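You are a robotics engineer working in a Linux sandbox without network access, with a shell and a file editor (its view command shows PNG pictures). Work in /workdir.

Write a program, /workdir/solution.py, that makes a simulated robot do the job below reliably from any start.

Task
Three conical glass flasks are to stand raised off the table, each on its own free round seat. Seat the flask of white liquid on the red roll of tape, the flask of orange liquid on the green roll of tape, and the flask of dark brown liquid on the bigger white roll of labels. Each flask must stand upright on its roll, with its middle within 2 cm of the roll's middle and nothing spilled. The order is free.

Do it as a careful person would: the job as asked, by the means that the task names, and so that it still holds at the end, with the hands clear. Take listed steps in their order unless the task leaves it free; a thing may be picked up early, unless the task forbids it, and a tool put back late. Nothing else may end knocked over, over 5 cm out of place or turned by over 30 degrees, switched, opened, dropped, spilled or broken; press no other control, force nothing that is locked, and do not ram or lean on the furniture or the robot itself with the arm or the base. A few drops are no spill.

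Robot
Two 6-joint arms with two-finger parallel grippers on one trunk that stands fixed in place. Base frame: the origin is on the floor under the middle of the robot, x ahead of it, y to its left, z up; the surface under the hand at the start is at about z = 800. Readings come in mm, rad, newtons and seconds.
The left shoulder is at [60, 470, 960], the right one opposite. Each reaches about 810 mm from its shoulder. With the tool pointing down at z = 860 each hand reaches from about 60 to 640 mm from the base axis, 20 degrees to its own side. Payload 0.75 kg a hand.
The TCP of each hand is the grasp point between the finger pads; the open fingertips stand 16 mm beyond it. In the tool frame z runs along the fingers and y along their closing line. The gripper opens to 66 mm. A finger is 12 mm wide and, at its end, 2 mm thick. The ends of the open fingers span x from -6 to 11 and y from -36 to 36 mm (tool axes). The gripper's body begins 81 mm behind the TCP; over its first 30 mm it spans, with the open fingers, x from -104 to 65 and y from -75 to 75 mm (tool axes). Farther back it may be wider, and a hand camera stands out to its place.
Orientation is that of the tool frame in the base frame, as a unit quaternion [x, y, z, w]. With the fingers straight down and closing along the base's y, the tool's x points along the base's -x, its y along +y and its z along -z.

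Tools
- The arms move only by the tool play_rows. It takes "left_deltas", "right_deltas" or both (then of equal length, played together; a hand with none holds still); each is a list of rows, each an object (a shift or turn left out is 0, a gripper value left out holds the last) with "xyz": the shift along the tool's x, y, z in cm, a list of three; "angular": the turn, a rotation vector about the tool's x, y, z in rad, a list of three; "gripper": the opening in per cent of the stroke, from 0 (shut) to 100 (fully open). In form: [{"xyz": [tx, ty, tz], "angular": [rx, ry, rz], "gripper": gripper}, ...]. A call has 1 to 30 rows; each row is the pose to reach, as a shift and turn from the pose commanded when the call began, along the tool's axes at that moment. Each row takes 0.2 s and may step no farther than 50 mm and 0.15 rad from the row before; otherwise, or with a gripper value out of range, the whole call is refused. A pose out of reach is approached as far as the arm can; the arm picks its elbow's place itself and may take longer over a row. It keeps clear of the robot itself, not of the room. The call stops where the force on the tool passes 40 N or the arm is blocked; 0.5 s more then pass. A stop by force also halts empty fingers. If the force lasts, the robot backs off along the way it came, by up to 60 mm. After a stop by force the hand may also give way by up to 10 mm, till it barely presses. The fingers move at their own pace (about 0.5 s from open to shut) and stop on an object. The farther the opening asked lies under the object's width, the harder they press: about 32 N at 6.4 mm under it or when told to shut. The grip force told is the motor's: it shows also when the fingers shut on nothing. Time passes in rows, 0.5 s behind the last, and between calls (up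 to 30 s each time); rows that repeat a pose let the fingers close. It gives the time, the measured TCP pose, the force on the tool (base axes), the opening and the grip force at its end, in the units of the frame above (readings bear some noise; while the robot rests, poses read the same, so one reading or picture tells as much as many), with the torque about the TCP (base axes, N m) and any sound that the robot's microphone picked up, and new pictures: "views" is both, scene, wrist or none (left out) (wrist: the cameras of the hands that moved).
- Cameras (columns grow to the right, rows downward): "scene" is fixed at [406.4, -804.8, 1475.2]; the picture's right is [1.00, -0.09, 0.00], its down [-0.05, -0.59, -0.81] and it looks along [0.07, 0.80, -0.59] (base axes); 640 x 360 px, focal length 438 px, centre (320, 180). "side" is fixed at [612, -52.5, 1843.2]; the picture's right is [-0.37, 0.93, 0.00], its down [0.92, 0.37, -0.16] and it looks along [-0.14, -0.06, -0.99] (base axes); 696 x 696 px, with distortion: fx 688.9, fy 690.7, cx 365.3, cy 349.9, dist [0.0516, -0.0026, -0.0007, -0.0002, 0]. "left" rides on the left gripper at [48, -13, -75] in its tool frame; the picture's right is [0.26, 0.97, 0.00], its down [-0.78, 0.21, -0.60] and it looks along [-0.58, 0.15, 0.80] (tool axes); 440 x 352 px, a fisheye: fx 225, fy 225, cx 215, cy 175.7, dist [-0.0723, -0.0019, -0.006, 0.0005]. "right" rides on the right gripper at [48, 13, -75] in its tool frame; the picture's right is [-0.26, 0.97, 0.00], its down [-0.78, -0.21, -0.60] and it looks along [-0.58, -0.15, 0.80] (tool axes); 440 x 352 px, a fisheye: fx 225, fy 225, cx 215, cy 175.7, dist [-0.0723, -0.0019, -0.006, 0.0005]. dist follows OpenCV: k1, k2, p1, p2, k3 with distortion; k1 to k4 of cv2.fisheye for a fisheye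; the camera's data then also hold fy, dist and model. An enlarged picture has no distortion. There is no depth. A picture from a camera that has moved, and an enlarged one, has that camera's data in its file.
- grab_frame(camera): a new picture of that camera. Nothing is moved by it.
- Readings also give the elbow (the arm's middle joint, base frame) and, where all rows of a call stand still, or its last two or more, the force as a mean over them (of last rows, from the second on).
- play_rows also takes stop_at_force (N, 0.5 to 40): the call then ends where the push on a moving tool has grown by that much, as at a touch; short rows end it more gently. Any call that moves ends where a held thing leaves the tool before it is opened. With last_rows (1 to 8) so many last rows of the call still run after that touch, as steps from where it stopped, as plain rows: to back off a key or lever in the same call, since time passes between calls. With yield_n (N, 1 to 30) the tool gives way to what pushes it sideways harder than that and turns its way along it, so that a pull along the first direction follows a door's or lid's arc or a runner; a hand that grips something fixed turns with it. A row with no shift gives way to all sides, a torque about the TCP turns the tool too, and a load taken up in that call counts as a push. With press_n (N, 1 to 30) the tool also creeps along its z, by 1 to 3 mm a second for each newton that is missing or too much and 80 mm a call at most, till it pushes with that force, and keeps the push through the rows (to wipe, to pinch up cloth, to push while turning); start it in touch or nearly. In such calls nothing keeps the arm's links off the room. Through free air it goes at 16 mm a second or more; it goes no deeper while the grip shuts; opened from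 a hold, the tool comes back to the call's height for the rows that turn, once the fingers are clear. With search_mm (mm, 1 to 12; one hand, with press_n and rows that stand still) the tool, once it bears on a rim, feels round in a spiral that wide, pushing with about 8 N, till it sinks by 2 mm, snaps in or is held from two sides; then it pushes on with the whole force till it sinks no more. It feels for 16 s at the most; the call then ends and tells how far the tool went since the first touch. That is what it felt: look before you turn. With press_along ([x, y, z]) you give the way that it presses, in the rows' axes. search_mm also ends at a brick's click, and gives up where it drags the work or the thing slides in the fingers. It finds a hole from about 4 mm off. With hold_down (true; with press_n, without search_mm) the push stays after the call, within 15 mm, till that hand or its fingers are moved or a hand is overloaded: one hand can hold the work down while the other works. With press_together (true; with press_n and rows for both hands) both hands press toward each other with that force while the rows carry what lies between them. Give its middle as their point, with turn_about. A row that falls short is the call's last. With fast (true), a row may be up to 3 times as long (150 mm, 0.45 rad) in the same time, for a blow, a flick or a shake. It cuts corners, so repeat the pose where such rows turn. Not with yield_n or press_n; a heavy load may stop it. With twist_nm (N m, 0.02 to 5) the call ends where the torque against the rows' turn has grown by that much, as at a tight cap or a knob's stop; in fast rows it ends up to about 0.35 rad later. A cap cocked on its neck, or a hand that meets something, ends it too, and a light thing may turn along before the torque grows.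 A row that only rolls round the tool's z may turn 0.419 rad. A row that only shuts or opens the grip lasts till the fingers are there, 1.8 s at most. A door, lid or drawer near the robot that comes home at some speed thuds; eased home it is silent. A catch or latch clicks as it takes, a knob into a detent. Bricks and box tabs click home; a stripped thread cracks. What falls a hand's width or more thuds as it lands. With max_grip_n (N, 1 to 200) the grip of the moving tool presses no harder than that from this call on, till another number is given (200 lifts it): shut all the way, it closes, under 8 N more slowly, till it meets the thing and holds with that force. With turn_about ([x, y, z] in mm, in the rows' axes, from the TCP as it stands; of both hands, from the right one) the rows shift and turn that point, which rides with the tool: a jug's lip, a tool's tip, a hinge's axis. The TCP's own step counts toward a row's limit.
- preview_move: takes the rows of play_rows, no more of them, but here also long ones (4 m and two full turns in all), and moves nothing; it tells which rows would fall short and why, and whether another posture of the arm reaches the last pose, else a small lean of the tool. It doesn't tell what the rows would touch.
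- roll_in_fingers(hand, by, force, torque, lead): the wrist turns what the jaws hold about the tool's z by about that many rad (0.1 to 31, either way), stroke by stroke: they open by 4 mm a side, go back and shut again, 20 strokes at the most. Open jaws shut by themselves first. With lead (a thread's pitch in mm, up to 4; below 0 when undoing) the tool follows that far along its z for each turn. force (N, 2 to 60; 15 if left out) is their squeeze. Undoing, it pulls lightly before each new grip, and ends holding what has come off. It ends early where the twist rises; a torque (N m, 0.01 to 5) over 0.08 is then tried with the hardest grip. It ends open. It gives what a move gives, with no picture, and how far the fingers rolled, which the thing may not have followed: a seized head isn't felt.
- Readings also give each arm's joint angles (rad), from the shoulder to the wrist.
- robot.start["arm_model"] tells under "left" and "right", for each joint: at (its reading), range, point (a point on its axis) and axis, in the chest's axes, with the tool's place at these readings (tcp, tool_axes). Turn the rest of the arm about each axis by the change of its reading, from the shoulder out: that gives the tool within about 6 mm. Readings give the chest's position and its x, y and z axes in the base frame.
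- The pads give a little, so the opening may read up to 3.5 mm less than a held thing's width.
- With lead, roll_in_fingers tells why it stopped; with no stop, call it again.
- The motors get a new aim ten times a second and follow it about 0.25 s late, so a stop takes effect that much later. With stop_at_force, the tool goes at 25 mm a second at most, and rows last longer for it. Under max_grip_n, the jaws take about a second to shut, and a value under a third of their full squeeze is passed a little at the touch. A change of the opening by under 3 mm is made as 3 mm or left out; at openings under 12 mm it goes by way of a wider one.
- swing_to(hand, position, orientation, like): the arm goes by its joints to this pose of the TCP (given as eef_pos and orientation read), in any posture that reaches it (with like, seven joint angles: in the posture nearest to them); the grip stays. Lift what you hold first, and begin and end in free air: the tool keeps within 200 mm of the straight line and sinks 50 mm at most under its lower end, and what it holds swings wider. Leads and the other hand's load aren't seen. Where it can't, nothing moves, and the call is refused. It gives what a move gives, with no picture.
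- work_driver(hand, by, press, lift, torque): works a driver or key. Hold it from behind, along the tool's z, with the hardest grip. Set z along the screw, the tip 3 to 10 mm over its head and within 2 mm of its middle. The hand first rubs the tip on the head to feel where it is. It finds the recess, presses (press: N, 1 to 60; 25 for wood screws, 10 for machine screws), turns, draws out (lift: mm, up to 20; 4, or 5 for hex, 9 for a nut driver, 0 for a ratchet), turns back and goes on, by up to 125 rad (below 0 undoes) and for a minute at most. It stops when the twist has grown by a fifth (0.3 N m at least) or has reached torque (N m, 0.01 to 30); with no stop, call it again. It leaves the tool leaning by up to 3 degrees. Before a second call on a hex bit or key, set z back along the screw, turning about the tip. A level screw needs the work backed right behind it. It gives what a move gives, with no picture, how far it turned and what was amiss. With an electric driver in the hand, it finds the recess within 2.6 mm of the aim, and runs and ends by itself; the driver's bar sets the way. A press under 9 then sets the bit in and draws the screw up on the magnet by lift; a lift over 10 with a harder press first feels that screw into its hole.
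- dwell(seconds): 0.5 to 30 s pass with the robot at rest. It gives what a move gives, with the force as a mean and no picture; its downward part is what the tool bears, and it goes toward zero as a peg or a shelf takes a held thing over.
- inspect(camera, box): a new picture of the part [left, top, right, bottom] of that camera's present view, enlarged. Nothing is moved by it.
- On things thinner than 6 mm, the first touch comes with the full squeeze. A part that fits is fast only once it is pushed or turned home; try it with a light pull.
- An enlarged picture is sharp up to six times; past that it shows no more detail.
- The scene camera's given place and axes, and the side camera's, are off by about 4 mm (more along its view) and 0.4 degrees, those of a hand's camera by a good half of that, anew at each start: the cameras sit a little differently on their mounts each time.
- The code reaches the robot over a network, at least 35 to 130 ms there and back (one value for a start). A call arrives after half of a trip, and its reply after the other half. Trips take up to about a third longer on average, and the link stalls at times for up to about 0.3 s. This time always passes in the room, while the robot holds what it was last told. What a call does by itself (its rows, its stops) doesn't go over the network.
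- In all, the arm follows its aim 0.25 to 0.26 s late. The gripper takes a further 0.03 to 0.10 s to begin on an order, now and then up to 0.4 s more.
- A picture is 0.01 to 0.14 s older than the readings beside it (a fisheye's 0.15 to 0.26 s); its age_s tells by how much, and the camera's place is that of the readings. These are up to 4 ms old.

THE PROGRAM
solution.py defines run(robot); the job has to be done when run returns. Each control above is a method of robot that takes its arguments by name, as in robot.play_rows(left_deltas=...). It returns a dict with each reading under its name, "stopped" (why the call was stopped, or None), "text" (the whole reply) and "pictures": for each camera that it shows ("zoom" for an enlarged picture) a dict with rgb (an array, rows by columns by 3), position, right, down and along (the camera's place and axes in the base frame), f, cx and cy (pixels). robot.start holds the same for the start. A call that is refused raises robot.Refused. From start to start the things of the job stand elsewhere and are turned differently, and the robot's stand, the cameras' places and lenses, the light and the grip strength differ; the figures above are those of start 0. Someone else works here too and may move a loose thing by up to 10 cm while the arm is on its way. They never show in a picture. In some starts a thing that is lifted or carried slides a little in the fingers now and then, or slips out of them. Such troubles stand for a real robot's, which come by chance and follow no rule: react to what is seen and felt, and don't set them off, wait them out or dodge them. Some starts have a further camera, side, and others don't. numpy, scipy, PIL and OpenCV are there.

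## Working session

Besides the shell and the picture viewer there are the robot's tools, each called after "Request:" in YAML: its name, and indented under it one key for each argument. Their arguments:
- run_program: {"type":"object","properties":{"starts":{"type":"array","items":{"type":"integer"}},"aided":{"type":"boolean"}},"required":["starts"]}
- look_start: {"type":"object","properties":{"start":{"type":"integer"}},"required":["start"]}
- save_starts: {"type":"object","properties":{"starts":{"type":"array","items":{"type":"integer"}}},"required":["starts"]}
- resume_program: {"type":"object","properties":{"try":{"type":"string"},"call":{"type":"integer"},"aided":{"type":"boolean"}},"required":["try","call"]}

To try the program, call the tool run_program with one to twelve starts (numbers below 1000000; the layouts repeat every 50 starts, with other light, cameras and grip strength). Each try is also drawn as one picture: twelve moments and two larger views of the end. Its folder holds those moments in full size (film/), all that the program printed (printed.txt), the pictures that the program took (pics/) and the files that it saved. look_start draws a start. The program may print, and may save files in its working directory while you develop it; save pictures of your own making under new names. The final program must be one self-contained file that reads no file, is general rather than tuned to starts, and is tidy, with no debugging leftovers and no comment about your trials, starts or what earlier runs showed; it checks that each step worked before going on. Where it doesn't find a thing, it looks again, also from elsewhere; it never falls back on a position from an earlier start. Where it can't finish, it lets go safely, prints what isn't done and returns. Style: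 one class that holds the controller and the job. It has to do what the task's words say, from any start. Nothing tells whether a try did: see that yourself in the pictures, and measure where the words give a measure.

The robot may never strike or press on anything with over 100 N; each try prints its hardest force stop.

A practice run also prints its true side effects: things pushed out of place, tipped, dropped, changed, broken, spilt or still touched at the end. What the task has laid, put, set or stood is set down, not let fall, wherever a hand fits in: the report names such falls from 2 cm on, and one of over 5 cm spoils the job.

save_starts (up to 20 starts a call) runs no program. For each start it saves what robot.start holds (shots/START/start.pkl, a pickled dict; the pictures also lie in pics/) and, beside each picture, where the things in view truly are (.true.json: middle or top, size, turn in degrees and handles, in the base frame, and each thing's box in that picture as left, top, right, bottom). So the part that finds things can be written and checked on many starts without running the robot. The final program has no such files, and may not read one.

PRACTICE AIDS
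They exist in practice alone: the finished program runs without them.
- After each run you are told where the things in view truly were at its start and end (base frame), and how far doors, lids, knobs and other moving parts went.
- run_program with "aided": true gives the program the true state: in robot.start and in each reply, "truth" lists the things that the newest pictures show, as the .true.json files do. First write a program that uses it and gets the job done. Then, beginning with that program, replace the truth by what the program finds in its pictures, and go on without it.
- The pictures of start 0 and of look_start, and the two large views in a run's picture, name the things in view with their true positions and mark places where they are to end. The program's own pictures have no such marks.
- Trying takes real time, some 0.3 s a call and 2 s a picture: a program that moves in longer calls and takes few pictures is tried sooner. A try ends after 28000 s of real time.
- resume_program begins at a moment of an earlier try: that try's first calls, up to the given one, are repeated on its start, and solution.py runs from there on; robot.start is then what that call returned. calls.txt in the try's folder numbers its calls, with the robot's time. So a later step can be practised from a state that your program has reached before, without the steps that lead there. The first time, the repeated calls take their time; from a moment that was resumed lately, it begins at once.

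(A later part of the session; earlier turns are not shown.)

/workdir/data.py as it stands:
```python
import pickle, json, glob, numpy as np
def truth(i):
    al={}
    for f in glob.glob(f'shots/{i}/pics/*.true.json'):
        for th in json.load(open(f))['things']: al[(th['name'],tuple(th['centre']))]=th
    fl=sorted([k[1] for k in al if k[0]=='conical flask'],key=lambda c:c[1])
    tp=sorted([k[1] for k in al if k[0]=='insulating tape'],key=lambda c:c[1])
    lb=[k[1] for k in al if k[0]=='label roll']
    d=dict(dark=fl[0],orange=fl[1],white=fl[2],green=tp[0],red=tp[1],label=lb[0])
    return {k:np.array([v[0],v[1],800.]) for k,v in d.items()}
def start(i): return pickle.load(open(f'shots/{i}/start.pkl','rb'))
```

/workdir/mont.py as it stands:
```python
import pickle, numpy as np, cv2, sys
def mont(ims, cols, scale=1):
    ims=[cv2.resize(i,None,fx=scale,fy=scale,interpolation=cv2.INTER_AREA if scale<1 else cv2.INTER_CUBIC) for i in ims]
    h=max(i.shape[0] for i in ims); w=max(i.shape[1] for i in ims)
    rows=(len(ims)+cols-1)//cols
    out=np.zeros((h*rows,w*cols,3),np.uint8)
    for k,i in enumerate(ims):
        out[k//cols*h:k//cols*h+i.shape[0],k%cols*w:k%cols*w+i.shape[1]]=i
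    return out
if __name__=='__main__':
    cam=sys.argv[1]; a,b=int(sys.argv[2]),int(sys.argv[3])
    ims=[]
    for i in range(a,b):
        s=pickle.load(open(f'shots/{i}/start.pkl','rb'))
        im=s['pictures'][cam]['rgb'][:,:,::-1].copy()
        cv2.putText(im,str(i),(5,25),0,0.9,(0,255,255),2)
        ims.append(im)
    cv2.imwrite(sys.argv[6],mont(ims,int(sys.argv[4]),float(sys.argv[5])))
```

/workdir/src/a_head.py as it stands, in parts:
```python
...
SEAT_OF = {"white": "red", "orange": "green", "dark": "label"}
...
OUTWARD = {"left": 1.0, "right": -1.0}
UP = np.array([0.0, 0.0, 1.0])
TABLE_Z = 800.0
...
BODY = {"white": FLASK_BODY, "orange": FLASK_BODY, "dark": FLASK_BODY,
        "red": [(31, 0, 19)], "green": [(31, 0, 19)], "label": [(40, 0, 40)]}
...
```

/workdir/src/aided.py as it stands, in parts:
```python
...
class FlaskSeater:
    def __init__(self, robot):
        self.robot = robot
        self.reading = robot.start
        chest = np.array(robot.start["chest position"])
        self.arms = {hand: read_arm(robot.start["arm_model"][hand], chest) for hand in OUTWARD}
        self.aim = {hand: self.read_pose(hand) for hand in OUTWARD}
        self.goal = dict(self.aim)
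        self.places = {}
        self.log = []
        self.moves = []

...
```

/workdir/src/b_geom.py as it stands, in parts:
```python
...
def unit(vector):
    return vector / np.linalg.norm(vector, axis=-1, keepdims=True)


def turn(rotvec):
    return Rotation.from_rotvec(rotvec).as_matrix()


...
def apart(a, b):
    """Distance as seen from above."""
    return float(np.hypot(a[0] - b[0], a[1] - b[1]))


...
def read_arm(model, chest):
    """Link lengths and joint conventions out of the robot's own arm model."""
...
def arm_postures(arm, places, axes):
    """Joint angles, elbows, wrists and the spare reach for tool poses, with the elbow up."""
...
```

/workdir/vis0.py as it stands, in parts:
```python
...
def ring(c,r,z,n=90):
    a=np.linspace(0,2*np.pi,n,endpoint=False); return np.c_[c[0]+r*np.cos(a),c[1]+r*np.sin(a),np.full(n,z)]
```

View /workdir/tmp/a.png

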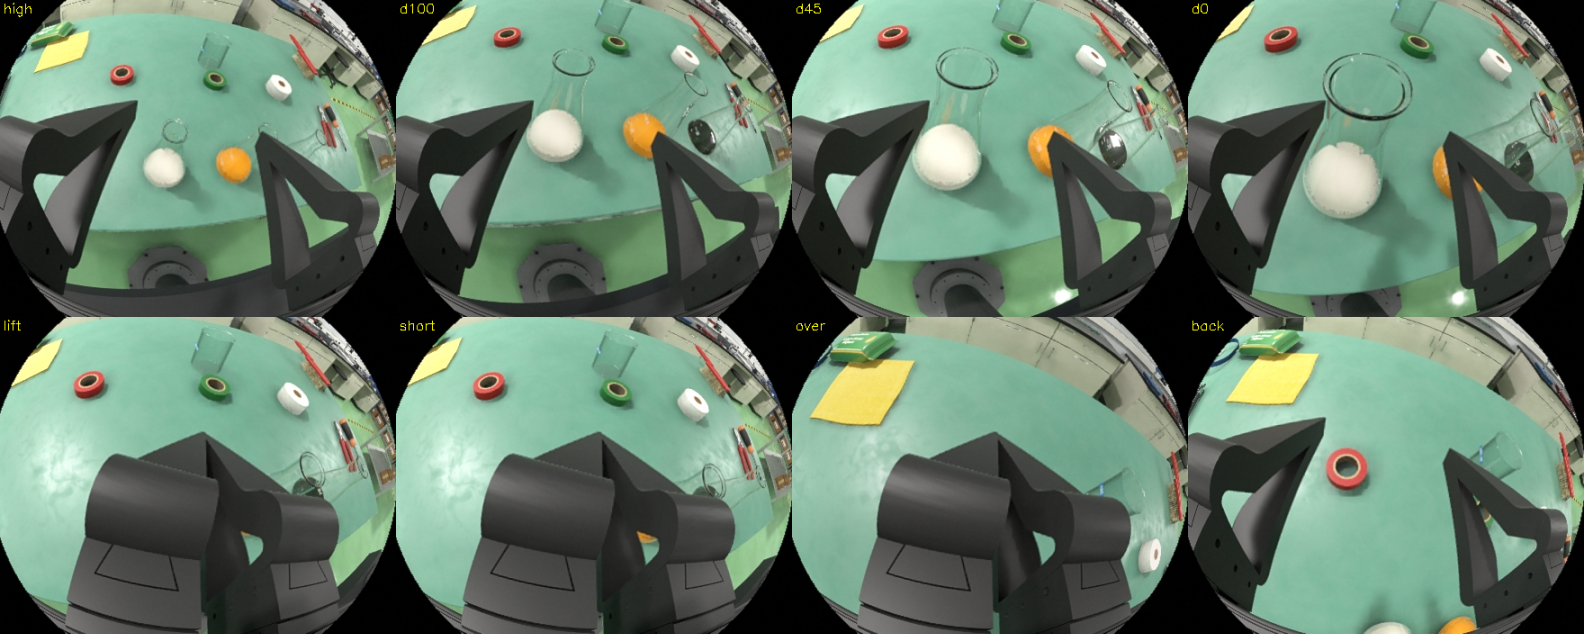

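```bash
cd /workdir; cat > src/c_vis.py <<'E'


# ---------------------------------------------------------------- vision

# Outlines as rings (radius, height), each with the mix of red, green and blue that
# falls off across it from the inside to the outside. None marks a thin dark line.
LIQUID = [(39.5, 2), (40.8, 6), (36.5, 16)]
TAPE = [(30.7, 0), (30.7, 19)]
OUTLINES = {
    "white": [(LIQUID, (1, 0, 0))],
    "orange": [(LIQUID, (0.6, 0, -0.6))],
    "dark": [(LIQUID, (0, -1.5, 0))],
    "red": [(TAPE, (0.7, -0.7, 0)), ([(16.8, 19)], (-0.7, 0, 0))],
    "green": [(TAPE, (0, 2, -2.5)), ([(16.8, 19)], (-0.7, 0, 0))],
    "label": [([(39.7, 0), (39.7, 40)], (1, 0, 0)), ([(13.1, 40)], (0, 0, -0.8))],
    "rim": [([(19.2, 144.5)], None), ([(16.0, 142)], None)],
}
# The coloured face of each thing: height, inner radius, outer radius.
FACE = {"white": (10, 0, 38), "orange": (10, 0, 38), "dark": (10, 0, 38),
        "red": (15, 19, 31), "green": (15, 19, 31), "label": (32, 15, 40)}
CELL = 3.0
GRID = np.stack(np.meshgrid(np.arange(240, 960, CELL), np.arange(-720, 720, CELL),
                            [0.0], indexing="ij"), -1)[:, :, 0]


def make_view(picture):
    """A picture with its camera, and its colours as multiples of the table's colour."""
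    view = {key: picture.get(key) for key in ("f", "fy", "cx", "cy", "dist", "model")}
    axes = np.column_stack([picture["right"], picture["down"], picture["along"]])
    view["axes"] = Rotation.from_matrix(axes).as_matrix()
    view["place"] = np.array(picture["position"], float)
    rgb = picture["rgb"].astype(np.float32)
    middle = GRID[(np.abs(GRID[..., 1]) < 400) & (np.abs(GRID[..., 0] - 580) < 220)]
    table = sample(rgb, project(view, middle[None, ::7] + TABLE_Z * UP))[0]
    table = table[np.isfinite(table[:, 0])]
    if len(table) < 50:
        table = rgb.reshape(-1, 3)
    table = table[table[:, 1] >= 0.6 * np.percentile(table[:, 1], 80)]
    view["colour"] = rgb / np.maximum(np.median(table, axis=0), 1).astype(np.float32)
    grey = cv2.GaussianBlur(view["colour"].mean(2), (0, 0), 0.6)
    filled = cv2.morphologyEx(grey, cv2.MORPH_CLOSE,
                              cv2.getStructuringElement(cv2.MORPH_ELLIPSE, (7, 7)))
    view["lines"] = (filled - grey) / (filled + 0.3)
    return view


def project(view, points):
    """Pixel columns and rows of points in the base frame; NaN behind the camera."""
    x, y, z = np.moveaxis((points - view["place"]) @ view["axes"], -1, 0)
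    z, k = np.where(z > 1, z, np.nan), view["dist"]
    a, b = x / z, y / z
    r2 = a * a + b * b + 1e-12
    if view["model"] == "fisheye":
        angle = np.arctan(np.sqrt(r2))
        scale = angle * np.polyval([*k[::-1], 1], angle ** 2) / np.sqrt(r2)
        a, b = a * scale, b * scale
    elif k is not None:
        scale = np.where(r2 < 2, np.polyval([k[4], k[1], k[0], 1], r2), np.nan)
        a, b = (a * scale + 2 * k[2] * a * b + k[3] * (r2 + 2 * a * a),
                b * scale + 2 * k[3] * a * b + k[2] * (r2 + 2 * b * b))
    return np.stack([view["cx"] + view["f"] * a, view["cy"] + (view["fy"] or view["f"]) * b],
                    -1) - 0.5


def sample(image, pixels):
    """The image at a two-dimensional array of pixels; NaN outside it."""
    pixels = np.nan_to_num(pixels, nan=-9.0).clip(-9, 9999).astype(np.float32)
    return cv2.remap(image, pixels, None, cv2.INTER_LINEAR,
                     borderMode=cv2.BORDER_CONSTANT, borderValue=(np.nan,) * 4)


def ramp(value, low, high):
    return np.clip((value - low) / (high - low), 0, 1)


def likeness(name, colour):
    """How much each pixel has the colour of the named thing, from 0 to 1."""
    red, green, blue = np.moveaxis(np.log(colour + 0.02), -1, 0)
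    warm, yellow = red - green, green - blue
    if name == "red":
        return ramp(warm - yellow, 0.45, 0.75) * ramp(red, -0.4, -0.1)
    if name == "orange":
        return ramp(yellow, 0.2, 0.35) * ramp(warm, 0.1, 0.25) * ramp(red, 0.0, 0.15)
    if name == "green":
        return ramp(yellow - warm, 0.15, 0.35)
    if name == "dark":
        return ramp(-green, 0.2, 0.6)
    seen = np.nan_to_num(red, nan=0.0)
    level = cv2.medianBlur(np.uint8(np.clip(128 + 100 * seen, 98, 255)), 51) / 100 - 1.28
    headroom = np.clip(np.percentile(seen, 99.9) - level, 0.1, 0.5)
    return ramp((red - level) / headroom, 0.3, 0.7) * ramp(-yellow, -0.25, -0.1)


def ring_mean(image, inner, outer):
    steps = np.arange(-int(outer / CELL), int(outer / CELL) + 1) * CELL
    radius = np.hypot(steps[:, None], steps)
    kernel = ((radius >= inner) & (radius <= outer)).astype(np.float32)
    return cv2.filter2D(image, -1, kernel / kernel.sum(), borderType=cv2.BORDER_CONSTANT)


def candidates(view, name, level):
    """Places on that level where a patch has the thing's colour and size, best first."""
    height, inner, outer = FACE[name]
    colour = sample(view["colour"], project(view, GRID + (level + height) * UP))
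    like = np.nan_to_num(likeness(name, colour)).astype(np.float32)
    score = ring_mean(like, inner + 2 * bool(inner), outer - 3)
    score -= ring_mean(like, outer + 8, outer + 22)
    if name == "white":
        score *= ramp(ring_mean(like, 0, 16), 0.6, 0.9)
    found = []
    while len(found) < 4 and score.max() > 0.25:
        cell = np.unravel_index(score.argmax(), score.shape)
        found.append(GRID[cell] + level * UP)
        score[np.linalg.norm(GRID - GRID[cell], axis=-1) < 45] = 0
    return found


def ray_frame(direction):
    along = unit(direction)
    across = unit(np.cross(along, [0.6, 0.8, 0.01]))
    return np.column_stack([across, np.cross(along, across), along])


def outline(view, foot, rings, frame, count=72):
    """Evenly spaced points on the silhouette of a stack of rings, and their outward normals."""
    angle = np.linspace(0, 2 * np.pi, count, endpoint=False)
    circle = np.column_stack([np.cos(angle), np.sin(angle), 0 * angle])
    points = np.concatenate([foot + radius * circle + height * UP for radius, height in rings])
    local = (points - view["place"]) @ frame
    flat = np.float32(1000 * local[:, :2] / local[:, 2:])
    hull = cv2.convexHull(flat, returnPoints=False)[:, 0]
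    hull = np.append(hull, hull[0])
    run = np.append(0, np.cumsum(np.linalg.norm(np.diff(flat[hull], axis=0), axis=1)))
    even = np.linspace(0, run[-1], count, endpoint=False)
    points = np.column_stack([np.interp(even, run, column) for column in points[hull].T])
    pixels = project(view, points)
    tangent = np.roll(pixels, -1, 0) - np.roll(pixels, 1, 0)
    normals = unit(tangent[:, ::-1] * [1, -1])
    return points, normals * np.sign(np.nansum(normals * (pixels - np.nanmean(pixels, axis=0))))


def edge_profiles(view, shape, foot, frame, offsets):
    """For each outline point: the edge strength at these offsets along its normal, and
    how many pixels it moves outward for each mm that the thing moves along the frame."""
    strengths, slopes = [], []
    for index, (rings, mix) in enumerate(OUTLINES[shape]):
        points, normals = outline(view, foot, rings, frame)
        pixels = project(view, points)
        slopes.append(np.column_stack([
            np.sum((project(view, points + axis) - pixels) * normals, 1) for axis in frame.T]))
        probes = pixels[:, None] + offsets[:, None] * normals[:, None]
        if mix is None:
            strengths.append(3 * sample(view["lines"], probes))
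            continue
        inside = sample(view["colour"], probes - normals[:, None])
        outside = sample(view["colour"], probes + normals[:, None])
        strength = (inside - outside) @ np.array(mix, np.float32)
        if index == 0:
            beyond = sample(view["colour"], probes + 3 * normals[:, None])
            strength[(beyond[..., 1] < 0.42) & (beyond[..., 2] > beyond[..., 1])] = 0
        strengths.append(strength)
    return np.nan_to_num(np.concatenate(strengths)), np.nan_to_num(np.concatenate(slopes))


def trace(view, shape, foot, span=12.0, depth=0.12):
    """Fit a shape to the edges within span of a guess and within that share of its range.

    Gives the foot, its covariance, the line of sight and the share of the outline found.
    """
    height = np.mean([ring[1] for ring in OUTLINES[shape][0][0]])
    sight = foot + height * UP - view["place"]
    distance, frame = np.linalg.norm(sight), ray_frame(sight)
    if distance < 50 or not frame[:, 2] @ view["axes"][:, 2] > 0.35:
        return None
    per_mm = view["f"] / distance
    size = OUTLINES[shape][0][0][0][0] * per_mm
    step = max(0.7, span * per_mm / 14)
    reach = 1.5 * span * per_mm + depth * size + 3
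    offsets = np.arange(-reach, reach, 0.5)
    strength, slope = edge_profiles(view, shape, foot, frame, offsets)
    strong = max(np.percentile(strength.max(1), 60), 0.12)
    votes = cv2.GaussianBlur(np.clip(strength / strong, 0, 1), (0, 1), step)
    sideways = np.linspace(-span, span, 2 * int(np.ceil(span * per_mm / step)) + 1)
    ranges = distance * np.linspace(-depth, depth, 2 * int(np.ceil(depth * size / 0.7)) + 1)
    shifts = np.array(list(itertools.product(sideways, sideways, ranges)))
    columns = np.clip(np.rint(2 * (shifts @ slope.T + reach)).astype(int), 0, len(offsets) - 1)
    foot = foot + frame @ shifts[votes[np.arange(len(votes)), columns].sum(1).argmax()]

    offsets = np.arange(-2.5, 2.6, 0.25)
    prior = np.diag([0.01, 0.01, 1 / (depth * distance) ** 2])
    for tolerance in (2.0, 1.5, 1.2):
        strength, slope = edge_profiles(view, shape, foot, frame, offsets)
        peak = strength.max(1)
        crest = np.maximum(strength - 0.7 * peak[:, None], 0)
        miss = crest @ offsets / (crest.sum(1) + 1e-9)
        weight = ramp(peak / strong, 0.15, 0.45) * ramp(-np.abs(miss), -tolerance, -tolerance / 2)
        normal = slope.T @ (weight[:, None] * slope)
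        foot = foot + frame @ np.linalg.solve(normal + prior, slope.T @ (weight * miss))
    # Neighbouring edge points err alike, so a whole outline counts as a few of them.
    covariance = np.linalg.inv(normal * 20 / len(weight) + prior)
    covariance += np.diag([0.5, 0.5, 0.012 * distance]) ** 2
    return {"foot": foot, "covariance": frame @ covariance @ frame.T, "contrast": strong,
            "ray": unit(foot + height * UP - view["place"]),
            "support": min(part.mean() for part in np.split(weight, len(OUTLINES[shape])))}


def on_level(sighting, level):
    """Where the line of sight puts the foot if the thing stands on that level."""
    return sighting["foot"] + sighting["ray"] * (level - sighting["foot"][2]) / sighting["ray"][2]
E
cat > lib.py <<'E'
import warnings; warnings.simplefilter('ignore')
exec(open('src/a_head.py').read()+open('src/b_geom.py').read()+open('src/c_vis.py').read())
from data import *
from mont import mont
np.set_printoptions(precision=1,suppress=True,linewidth=200)
def draw(im,view,shape,foot,col=(0,0,255),S=1):
    fr=ray_frame(foot+UP*np.mean([r[1] for r in OUTLINES[shape][0][0]])-view['place'])
    for rings,mix in OUTLINES[shape]:
        q=project(view,outline(view,foot,rings,fr,36)[0])
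        for p in q[np.isfinite(q[:,0])]: cv2.circle(im,tuple(np.int32((p+.5)*S)),1,col,-1)
E
cat > test_fix.py <<'E'
from lib import *
import sys,time
t0=time.time()
for cam in ('scene','side'):
  st={n:[] for n in BODY}; fs={n:[] for n in BODY}
  for i in range(60):
    v=make_view(start(i)['pictures'][cam]); T=truth(i)
    for n in BODY:
        got=None
        for k,c in enumerate(candidates(v,n,800)):
            s=trace(v,n,c)
            if s is None: continue
            p=on_level(s,800); e=apart(p,T[n]); rg=np.linalg.norm(s['foot']-v['place'])/np.linalg.norm(p-v['place'])
            if e<25: got=(e,s['support'],s['contrast'],rg,k,i)
            else: fs[n].append((round(s['support'],2),round(float(s['contrast']),2),round(rg,2),i,p[:2].round().astype(int).tolist()))
        if got: st[n].append(got)
        else: print('  miss',cam,i,n)
  for n in BODY:
    A=np.array(st[n]); np.set_printoptions(precision=2)
    print(cam,n,'err',np.percentile(A[:,0],[50,100]),'sup',np.sort(A[:,1])[[0,1,2,25]],'con',np.percentile(A[:,2],[0,50]),'rg',np.percentile(A[:,3],[0,50,100]),'rank',A[:,4].max())
    print('     false',len(fs[n]),[(float(a),b,float(c),d,e) for a,b,c,d,e in sorted(fs[n])[::-1][:3]])
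print(time.time()-t0)
E
python3 test_fix.py
```

```text
scene white err [ 6.77 23.49] sup [0.61 0.63 0.65 0.92] con [0.39 0.8 ] rg [0.97 1.   1.17] rank 1.0
     false 180 [(0.98, 1.17, 1.0, 52, [659, -160]), (0.97, 0.84, 0.99, 16, [582, -326]), (0.97, 0.82, 0.99, 16, [582, -326])]
scene orange err [ 6.96 20.26] sup [0.75 0.86 0.88 0.98] con [0.3  0.49] rg [0.99 1.01 1.04] rank 0.0
     false 81 [(0.4, 0.3, 1.03, 30, [906, 456]), (0.39, 0.32, 1.02, 0, [885, 340]), (0.39, 0.29, 0.99, 30, [802, 442])]
scene dark err [ 6.79 21.36] sup [0.75 0.83 0.87 0.97] con [0.59 0.85] rg [0.98 1.   1.02] rank 0.0
     false 180 [(0.92, 0.81, 1.2, 47, [571, 171]), (0.87, 0.77, 1.17, 16, [537, 39]), (0.86, 1.05, 1.17, 17, [577, 195])]
scene red err [ 6.29 24.67] sup [0.56 0.56 0.57 0.68] con [0.4  0.79] rg [0.98 1.   1.05] rank 0.0
     false 117 [(0.38, 0.38, 0.95, 33, [829, -646]), (0.36, 0.46, 1.16, 53, [581, -415]), (0.35, 0.37, 0.93, 53, [884, -589])]
scene green err [ 6.2  24.54] sup [0.11 0.19 0.91 0.99] con [0.32 0.63] rg [0.99 1.01 1.22] rank 2.0
     false 112 [(0.36, 0.4, 1.26, 0, [933, 482]), (0.36, 0.4, 1.16, 52, [934, 566]), (0.33, 0.46, 1.31, 45, [927, 526])]
scene label err [ 6.45 18.24] sup [0.75 0.79 0.79 0.96] con [0.4  0.83] rg [0.99 1.   1.02] rank 3.0
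     false 172 [(0.35, 0.41, 0.95, 20, [823, -530]), (0.34, 0.56, 1.12, 30, [425, 122]), (0.34, 0.39, 0.88, 43, [826, -546])]
  miss side 2 dark
  miss side 7 dark
  miss side 11 dark
  miss side 15 white
  miss side 17 dark
  miss side 20 orange
  miss side 28 dark
  miss side 37 dark
  miss side 55 dark
side white err [3.53 9.94] sup [0.33 0.51 0.6  0.83] con [0.44 0.62] rg [0.97 0.98 1.05] rank 2.0
     false 164 [(1.0, 1.12, 0.98, 35, [676, -100]), (1.0, 1.07, 1.0, 47, [564, -319]), (1.0, 1.05, 0.98, 35, [676, -100])]
side orange err [3.83 9.07] sup [0.45 0.49 0.6  0.85] con [0.23 0.33] rg [0.98 0.99 1.09] rank 0.0
     false 56 [(0.26, 0.33, 0.89, 50, [895, 355]), (0.25, 0.37, 1.0, 50, [796, 335]), (0.24, 0.31, 1.03, 45, [799, 441])]
side dark err [3.89 8.58] sup [0.55 0.56 0.57 0.72] con [0.38 0.54] rg [0.97 0.99 1.02] rank 3.0
     false 187 [(0.56, 1.01, 1.11, 51, [467, 259]), (0.56, 0.64, 1.15, 9, [594, 250]), (0.53, 1.19, 1.11, 24, [537, 279])]
side red err [3.88 8.41] sup [0.6  0.62 0.62 0.75] con [0.45 0.67] rg [0.98 0.99 1.02] rank 0.0
     false 106 [(0.22, 0.32, 1.08, 3, [537, -408]), (0.22, 0.31, 1.08, 23, [496, -409]), (0.21, 0.33, 1.07, 12, [542, -362])]
side green err [3.97 8.69] sup [0.73 0.77 0.78 0.86] con [0.43 0.62] rg [0.98 0.99 1.01] rank 0.0
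     false 112 [(0.18, 0.15, 0.96, 11, [271, 116]), (0.18, 0.14, 0.94, 47, [288, -244]), (0.15, 0.38, 1.16, 7, [919, 570])]
side label err [3.96 9.09] sup [0.81 0.85 0.89 0.98] con [0.57 0.77] rg [0.99 1.   1.01] rank 0.0
     false 178 [(0.33, 0.44, 1.05, 41, [498, 545]), (0.33, 0.4, 1.12, 32, [503, 548]), (0.32, 0.6, 1.23, 54, [668, 106])]
57.6780960559845
```

```bash
cd /workdir; python3 - <<'E'
s=open('src/c_vis.py').read()
s=s.replace('''        return ramp(-green, 0.2, 0.6)
''','''        return ramp(-np.maximum(red, green), 0.15, 0.5)
''')
s=s.replace('''def candidates(view, name, level):
    """Places on that level where a patch has the thing's colour and size, best first."""''','''def candidates(view, name, level, near=None, within=np.inf):
    """Places on that level where a patch has the thing's colour and size, best first."""''')
s=s.replace('''    found = []
    while len(found) < 4 and score.max() > 0.25:
        cell = np.unravel_index(score.argmax(), score.shape)
        found.append(GRID[cell] + level * UP)
''','''    if near is not None:
        score[np.linalg.norm(GRID[..., :2] - near[:2], axis=-1) > within] = 0
    found = []
    while len(found) < 6 and score.max() > 0.3:
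        cell = np.unravel_index(score.argmax(), score.shape)
        found.append((GRID[cell] + level * UP, score[cell]))
''')
s=s.replace('''    strong = max(np.percentile(strength.max(1), 60), 0.12)
    votes = cv2.GaussianBlur(np.clip(strength / strong, 0, 1), (0, 1), step)''','''    peaks = strength.max(1).reshape(len(OUTLINES[shape]), -1)
    strong = np.repeat(np.maximum(np.percentile(peaks, 60, axis=1), 0.15), peaks.shape[1])
    votes = cv2.GaussianBlur(np.clip(strength / strong[:, None], 0, 1), (0, 1), step)''')
s=s.replace(''' "contrast": strong,''',''' "contrast": strong[0],''')
s+='''

def find(view, name, level, near=None, within=np.inf, slack=0.07):
    """The best sighting of a thing whose size in the picture fits that level, or None."""
    best = None
    for guess, score in candidates(view, name, level, near, within):
        seen = trace(view, name, guess, depth=slack + 0.05)
        if seen is None or seen["support"] < 0.5:
            continue
        seen["place"] = on_level(seen, level)
        ranges = np.linalg.norm([seen["foot"] - view["place"], seen["place"] - view["place"]], axis=1)
        if abs(ranges[0] / ranges[1] - 1) > slack:
            continue
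        if name == "white":
            roll = trace(view, "label", on_level(seen, level + 12) - 12 * UP)
            if roll is not None and roll["support"] > 0.6:
                continue
        seen["merit"] = seen["support"] + score
        if best is None or seen["merit"] > best["merit"]:
            best = seen
    return best


def skewed(view, pivot, skew):
    """The view after its camera is turned about the pivot and shifted."""
    rotation = turn(skew[:3])
    return {**view, "axes": rotation @ view["axes"],
            "place": pivot + skew[3:] + rotation @ (view["place"] - pivot)}


def tie_to_map(pivot, sightings, places, spread):
    """The turn about the pivot and the shift that bring a camera's sightings onto the map.

    sightings are pairs of a name and a sighting. Each thing may be a little off its mapped
    place, and a few may be far off. Also gives the things' fitted places.
    """
    names = sorted({name for name, _ in sightings})
    whiten = [np.linalg.inv(np.linalg.cholesky(seen["covariance"])) for _, seen in sightings]

    def fitted(x):
        return {name: places[name] + np.append(off, 0)
                for name, off in zip(names, x[6:].reshape(-1, 2))}

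    def residuals(x):
        back, feet = turn(x[:3]).T, fitted(x)
        misses = [w @ (pivot + back @ (feet[name] - pivot - x[3:6]) - seen["foot"])
                  for (name, seen), w in zip(sightings, whiten)]
        misses += list(x[6:].reshape(-1, 2) / 2.5)
        damped = [m * np.sqrt(np.log1p(m @ m / 9 + 1e-9) / (m @ m / 9 + 1e-9)) for m in misses]
        return np.concatenate([x[:6] / spread, *damped])

    starts = [np.zeros(6 + 2 * len(names))]
    for name, seen in sightings:
        starts.append(starts[0].copy())
        starts[-1][6 + 2 * names.index(name):][:2] = (seen["foot"] - places[name])[:2]
    scale = np.append(spread, np.full(2 * len(names), 5.0))
    best = min((least_squares(residuals, x, x_scale=scale, max_nfev=40) for x in starts),
               key=lambda fit: fit.cost)
    return best.x[:6], fitted(best.x)
'''
open('src/c_vis.py','w').write(s)
E
cat > test_fix.py <<'E'
from lib import *
import sys,time
t0=time.time()
for cam in ('scene','side'):
  st={n:[] for n in BODY}
  for i in range(60):
    v=make_view(start(i)['pictures'][cam]); T=truth(i)
    for n in BODY:
        s=find(v,n,800)
        if s is None: print('  miss',cam,i,n); continue
        e=apart(s['place'],T[n])
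        if e>26: print('  FALSE',cam,i,n,s['place'],s['support'],s['merit'])
        else: st[n].append((e,s['support'],s['merit']))
  for n in BODY:
        A=np.array(st[n]); np.set_printoptions(precision=2)
        print(cam,n,'err',np.percentile(A[:,0],[50,100]),'sup',np.sort(A[:,1])[[0,1,2,25]],'merit',np.sort(A[:,2])[[0,1,2,25]])
print(time.time()-t0)
E
python3 test_fix.py
cat > test_hand.py <<'E'
from lib import *
import sys
def hand_fit(pic,tcp,places,held=None,skew=np.zeros(6)):
    v0=make_view(pic); v=skewed(v0,tcp,skew); S=[]
    for n in places:
        if n==held or (n in SEAT_OF.values() and any(apart(places[f],places[n])<30 for f in SEAT_OF if f!=held)): continue
        s=find(v,n,places[n][2],places[n],30+0.2*np.linalg.norm(places[n]-v['place']),0.25)
        if s: S.append((n,s))
    spread=np.array([.07]*3+[10]*3)
    x,fit=tie_to_map(tcp,S,places,spread)
    v=skewed(v,tcp,x); tcp2=tcp+x[3:]
    S2=[]
    for n in places:
        if n==held: continue
        if n in fit:
            s=trace(v,n,fit[n],4,.04)
            if s and s['support']>.5: S2.append((n,s))
        if n in SEAT_OF and np.linalg.norm(places[n]+145*UP-v['place'])<260:
            s=trace(v,'rim',fit.get(n,places[n]),6,.08)
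            if s: s['rim']=1
            if s and s['support']>.35: S2.append((n,s))
    y,fit=tie_to_map(tcp2,S2,places,spread)
    v=skewed(v,tcp2,y)
    tot=np.r_[Rotation.from_matrix(turn(y[:3])@turn(x[:3])).as_rotvec(),x[3:]+y[3:]]
    return v,tot,fit,S2,(tcp2,y)
if __name__=='__main__':
  L,M=pickle.load(open(sys.argv[1]+'/log.pkl','rb')); ims=[]
  for l in L[:int(sys.argv[2])]:
    h=l['hand']
    if h not in l['pictures'] or l['tag']=='survey': continue
    tcp=np.array(l['reading'][h+'_eef_pos']); R=Rotation.from_quat(l['reading'][h+'_orientation']).as_matrix()
    v,x,fit,S,(t2,y)=hand_fit(l['pictures'][h],tcp,l['places'],l['held'])
    Rt=turn(x[:3])@R
    print(f"{l['flask']:6s} {l['tag']:5s} rot",np.degrees(x[:3]),'shift',x[3:],'neck in tool',Rt.T@(l['places'][l['flask']]+128*UP-tcp-x[3:]),' '.join(f"{n[:2]}{'^' if 'rim' in s else ''}:{s['support']:.2f}/{(t2+y[3:]+turn(y[:3])@(s['foot']-t2)-l['places'][n])@s['ray']:.0f}" for n,s in S))
    im=cv2.resize(l['pictures'][h]['rgb'][:,:,::-1],None,fx=1.5,fy=1.5,interpolation=cv2.INTER_CUBIC)
    for n,s in S: draw(im,v,'rim' if 'rim' in s else n,fit[n],S=1.5)
    ims.append(im[:400,100:600])
  cv2.imwrite('tmp/a.png',mont(ims[:8],4))
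E
python3 test_hand.py runs/006_start0 5; python3 test_hand.py runs/006_start5 100
```

```text
  miss scene 0 white
  miss scene 16 white
  miss scene 26 white
  miss scene 30 white
  FALSE scene 39 white [501.9 582.9 800. ] 0.517922839188376 1.4484265055892855
  miss scene 50 white
  miss scene 52 white
scene white err [ 6.52 23.33] sup [0.63 0.81 0.83 0.92] merit [1.58 1.74 1.83 1.92]
scene orange err [ 6.96 20.26] sup [0.75 0.86 0.88 0.98] merit [1.71 1.77 1.77 1.97]
scene dark err [ 6.79 21.36] sup [0.75 0.83 0.87 0.97] merit [1.53 1.65 1.7  1.87]
scene red err [ 6.27 24.59] sup [0.6  0.62 0.63 0.88] merit [1.56 1.58 1.59 1.83]
scene green err [ 6.2  18.13] sup [0.96 0.97 0.97 1.  ] merit [1.53 1.55 1.57 1.73]
scene label err [ 6.45 18.24] sup [0.78 0.79 0.8  0.94] merit [1.74 1.75 1.75 1.79]
  miss side 11 orange
  miss side 15 white
  miss side 20 orange
  miss side 25 white
  miss side 37 dark
  miss side 44 orange
side white err [3.61 9.94] sup [0.51 0.6  0.64 0.83] merit [1.21 1.34 1.38 1.78]
side orange err [3.68 9.07] sup [0.6  0.64 0.7  0.85] merit [1.3  1.45 1.6  1.75]
side dark err [3.89 8.6 ] sup [0.52 0.55 0.56 0.71] merit [1.19 1.19 1.24 1.5 ]
side red err [3.88 8.41] sup [0.61 0.62 0.62 0.77] merit [1.59 1.6  1.61 1.75]
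side green err [3.96 8.69] sup [0.83 0.84 0.88 0.94] merit [1.63 1.7  1.75 1.82]
side label err [3.95 9.09] sup [0.81 0.85 0.89 0.97] merit [1.81 1.85 1.89 1.97]
66.86659836769104
white  high  rot [-1.7 -0.3 -1.4] shift [-9.5 -2.2 11. ] neck in tool [-102.6   -1.4  171.4] or:0.96/-2 wh:0.90/2 gr:0.95/12 re:0.94/11 la:0.93/6
white  d100  rot [-1.9 -0.  -2.7] shift [-15.9 -12.4   3. ] neck in tool [  4.5 -20.5 111.7] da:0.95/2 or:0.76/-1 or^:0.49/3 wh:0.88/-1 wh^:0.45/6 gr:0.95/10 re:0.98/7 la:0.91/4
white  d45   rot [-1.2  0.3 -2.8] shift [-16.8 -11.5  -2.7] neck in tool [ 10.5 -19.1  53.8] da:0.78/1 or:0.62/-2 or^:0.48/7 wh:0.85/-1 gr:0.98/5 re:0.99/5 la:0.92/4
white  d0    rot [-1.3  0.5 -2.9] shift [-17.9 -10.9   0.2] neck in tool [ 10.8 -12.6  15.6] da:0.57/-15 or^:0.42/22 wh:0.71/-1 gr:0.98/5 re:0.99/3 la:0.95/4
orange high  rot [0.6 4.2 4.3] shift [11.6  5.1  3.4] neck in tool [-97.4  22.1 157.6] da:0.59/6 or:0.89/5 gr:1.00/1 re:0.80/-1 la:0.92/-0
orange d100  rot [-0.2  1.9  4.8] shift [10.2  9.6 -0.8] neck in tool [-0.9 20.1 90.8] da^:0.54/-11 or:0.84/1 or^:0.47/3 wh^:0.48/1 gr:0.70/3 re:0.92/-2 la:0.70/4
orange d45   rot [-0.6  1.6  4.4] shift [10.2 13.4 -2.2] neck in tool [-1.5 17.  35.3] da^:0.62/10 or:0.84/3 or^:0.44/4 wh^:0.37/4 gr:0.82/1 re:0.76/-2 la:0.75/-1
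orange d0    rot [-0.1  2.8  3.9] shift [13.2 13.   2.1] neck in tool [-5.2 12.8 -5.8] da^:0.53/16 or:0.65/4 gr:0.95/1 re:0.59/-4 la:0.59/2
orange lift  rot [0. 0. 0.] shift [0. 0. 0.] neck in tool [ -1.1 -13.    0.8] 
orange short rot [0. 0. 0.] shift [0. 0. 0.] neck in tool [ -1.5 -11.    3.1] 
orange over  rot [0. 0. 0.] shift [0. 0. 0.] neck in tool [ -4.2 -11.7   1.3] 
orange back  rot [-0.4  1.7  3.5] shift [ 6.2  7.8 -1.8] neck in tool [-10.1   3.6  90.8] da:0.62/-1 or:0.89/-1
white  high  rot [-0.2  2.1  3.8] shift [ 1.2  9.7 -4.7] neck in tool [-91.2  21.5 160.5] or:0.90/-0 wh:0.87/-0 re:0.96/2 la:0.60/3
white  d100  rot [-0.5  1.6  4.4] shift [ 7.4 12.5  0.3] neck in tool [-3.8 17.3 95.3] or:0.99/-4 wh:0.89/-5 wh^:0.42/-1 re:0.70/-3 la:0.79/2
white  d45   rot [-0.5  0.8  4.6] shift [ 8.6 12.3 -0. ] neck in tool [-3.6 14.5 36.1] or:1.00/-2 wh:0.77/0 la:0.81/4
white  d0    rot [-0.3  1.   4.6] shift [10.1 12.6  3.8] neck in tool [-7.5 11.2 -6.8] or:0.98/0 wh:0.61/-0 la:0.73/4
white  lift  rot [-0.1  0.8  5.3] shift [ 1.   7.3 -0.2] neck in tool [-2.6 -5.2 -2.6] or:0.80/-0 la:0.58/1
white  short rot [0. 0. 0.] shift [0. 0. 0.] neck in tool [ -3.2 -11.   -0.1] 
white  over  rot [0. 0. 0.] shift [0. 0. 0.] neck in tool [ -3.6 -12.8  -1.6] 
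white  back  rot [ 0.8 -0.7  3.9] shift [ 2.8  5.  -8. ] neck in tool [-13.4  -1.   95.3] or:0.82/-1 wh:0.83/-0
dark   high  rot [0.7 2.8 3.8] shift [ 5.3  3.  -3.9] neck in tool [-90.3  16.6 158.2] da:0.80/3 or:0.59/16 la:0.92/-2
dark   d100  rot [-0.6  2.7  3.8] shift [13.3 12.  -2.4] neck in tool [-0.8 21.2 91. ] da:0.81/-1 da^:0.41/2 or:0.95/-1 wh:0.86/-3 la:0.96/1
dark   d45   rot [-0.3  3.3  4.2] shift [14.   9.4 -0.7] neck in tool [ 1.2 16.7 33.5] da:0.68/1 or:0.95/-1 wh:0.68/2 la:0.89/-1
dark   d0    rot [0.2 3.  3.4] shift [11.7 11.3 -1.4] neck in tool [-2.7 13.8 -8. ] da:0.57/2 da^:0.53/1 or:0.93/-0 la:0.80/-0
dark   lift  rot [0.3 1.4 4. ] shift [ 6.5  3.5 -8.7] neck in tool [  6.   -6.3 -11.7] or:0.83/-6 or^:0.52/-4 wh:0.53/27
dark   short rot [0.9 2.4 2.4] shift [-4.5  1.2  0.4] neck in tool [  0.4 -11.5   2.9] or:0.53/8 or^:0.47/-13
dark   over  rot [ 0.7 -0.1  0.1] shift [  3.1   8.7 -11.2] neck in tool [ 6.1 -0.9 -9.1] or^:0.41/-2
dark   back  rot [1.2 0.7 3.3] shift [ 0.7  1.6 -2.7] neck in tool [-25.9   1.2 101. ] da:0.66/-1 or^:0.36/7
```

View /workdir/tmp/a.png

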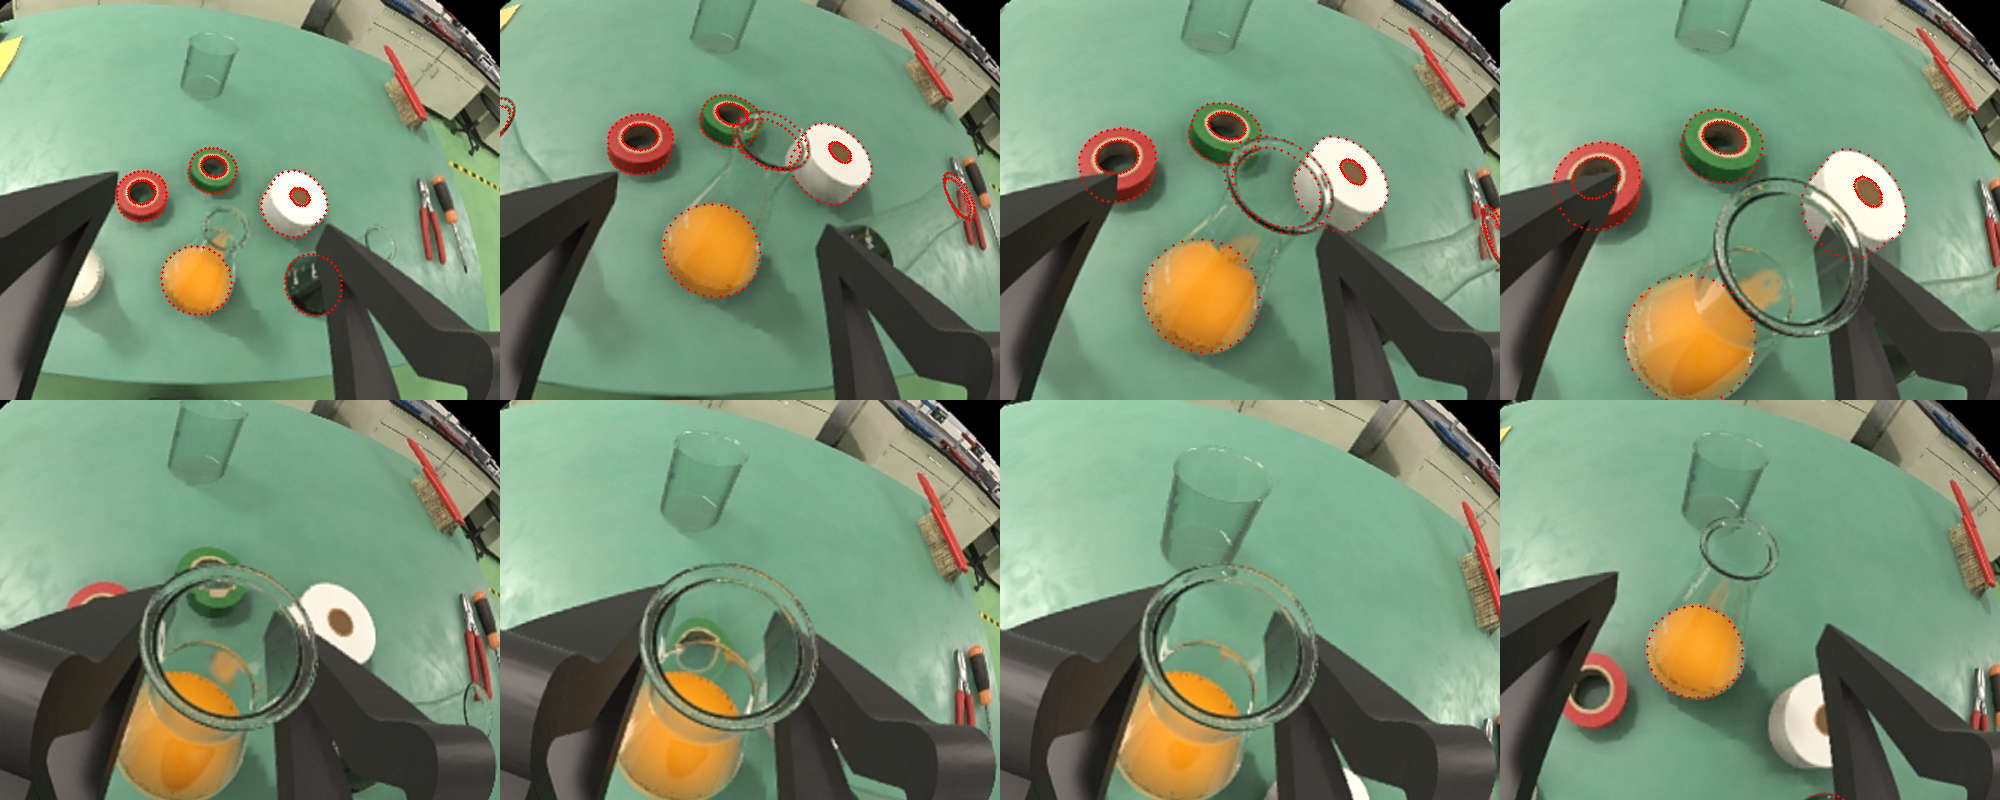

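```bash
cd /workdir; cat > fric.py <<'E'
from lib import *
import sys
L,M=pickle.load(open(sys.argv[1]+'/log.pkl','rb'))
s=start(2); arms={h:read_arm(s['arm_model'][h],np.array(s['chest position'])) for h in OUTWARD}
np.set_printoptions(precision=2,suppress=True,linewidth=200,formatter={'float':lambda x:f'{x:6.2f}'})
prev=None
for h,aim,rep in M[int(sys.argv[2]):int(sys.argv[3])]:
    qa=np.degrees(arm_postures(arms[h],aim[0][None],aim[1][None])[0][0])[[0,1,3,4,5,6]]; q=np.degrees(rep[h+'_joint angles'])[[0,1,3,4,5,6]]
    print(f"{rep['clock']:6.1f}",h[0],'dAim',qa-prev if prev is not None else '','lag',q-qa,int(rep[h+'_gripper_width']),f"{rep[h+'_eef_pos'][2]-aim[0][2]:.0f}"); prev=qa
E
python3 fric.py runs/006_start5 46 80
```

```text
  86.2 l dAim  lag [ -0.04   1.15   0.12  -0.44  -0.26   0.25] 65 -13
  87.1 l dAim [  0.09  -0.37   0.19   0.31   0.18  -0.18] lag [ -0.12   1.52   0.05  -0.41  -0.43   0.43] 65 -17
  87.9 l dAim [  0.10  -0.34   0.00  -0.10   0.21  -0.16] lag [ -0.11   1.86   0.11   0.38  -0.36  -0.11] 65 -22
  88.7 l dAim [  0.07  -0.30  -0.08  -0.68  -0.03   0.57] lag [ -0.18   2.15   0.18   0.77  -0.21  -0.68] 65 -26
  90.5 l dAim [ -3.17   7.18  -8.74   1.66  -2.17  -3.70] lag [  0.29   0.08   0.68  -0.09   0.47   0.16] 65 -5
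  91.5 l dAim [ -0.35   1.93  -1.00   0.83  -0.46  -0.68] lag [  0.13   0.27   0.53  -0.11   0.00   0.09] 65 -6
  92.9 l dAim [  0.00   0.00   0.00   0.00   0.00   0.00] lag [  0.13   0.44   0.13   0.35   0.00  -0.31] 30 -7
  94.9 l dAim [  0.23  -3.96  -5.19   8.10   5.11 -11.81] lag [ -0.09   2.68   0.85  -0.13  -0.29   0.33] 30 -37
  96.5 l dAim [  0.10  -2.21  -1.66   0.27   0.39  -0.69] lag [ -0.08   2.89   0.62  -0.29   0.12   0.34] 30 -37
  97.6 l dAim [ -1.18   1.15  -2.10   0.80   0.39  -1.16] lag [  0.07   1.57   0.48  -0.24  -0.10  -0.22] 30 -21
 100.1 l dAim [ -7.83  15.22 -28.91   8.76   8.02 -13.89] lag [ -0.12   0.73  -1.08   0.63   0.48  -1.22] 30 -4
 101.5 l dAim [  0.05  -0.10   5.75  -2.11  -1.94   3.17] lag [ -0.17   1.06  -0.25   0.05   0.13   0.19] 30 -11
 102.3 l dAim [  0.09  -0.24  -0.94   0.70   0.48  -1.54] lag [ -0.15   1.30   0.58  -0.36  -0.24   0.24] 30 -19
 103.2 l dAim [ -0.04  -0.21  -0.95   0.33   0.29  -0.12] lag [ -0.11   1.50   0.27  -0.00   0.04  -0.21] 30 -20
 104.8 l dAim [  0.00  -0.91   5.59  -2.52  -3.03   4.37] lag [ -0.11   2.30  -1.43   0.62   0.50  -1.03] 30 -20
 105.7 l dAim [  0.00  -0.06   0.88  -0.48  -0.51   0.80] lag [ -0.11   2.35  -0.82   0.19   0.32  -0.68] 30 -24
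 106.5 l dAim [  0.00  -0.03   0.82  -0.48  -0.49   0.78] lag [  0.01   1.98  -0.72  -0.14   0.13  -0.66] 30 -20
 107.3 l dAim [  0.00  -0.00   0.77  -0.47  -0.47   0.77] lag [  0.01   1.70  -0.68  -0.13   0.20  -0.62] 30 -16
 108.5 l dAim [  0.00   0.00   0.00   0.00   0.00   0.00] lag [  0.01   1.70  -0.68   0.05   0.37  -0.45] 65 -16
 111.4 l dAim [  5.92 -16.91  17.58  -1.95   5.45   3.52] lag [ -0.12   0.50   0.82  -0.69  -0.78   0.61] 65 -8
 115.8 l dAim [-61.82 -86.29  86.34   6.65 -10.88 -11.08] lag [ -3.51   0.17   0.59   3.37  -3.48  -2.29] 65 -6
```

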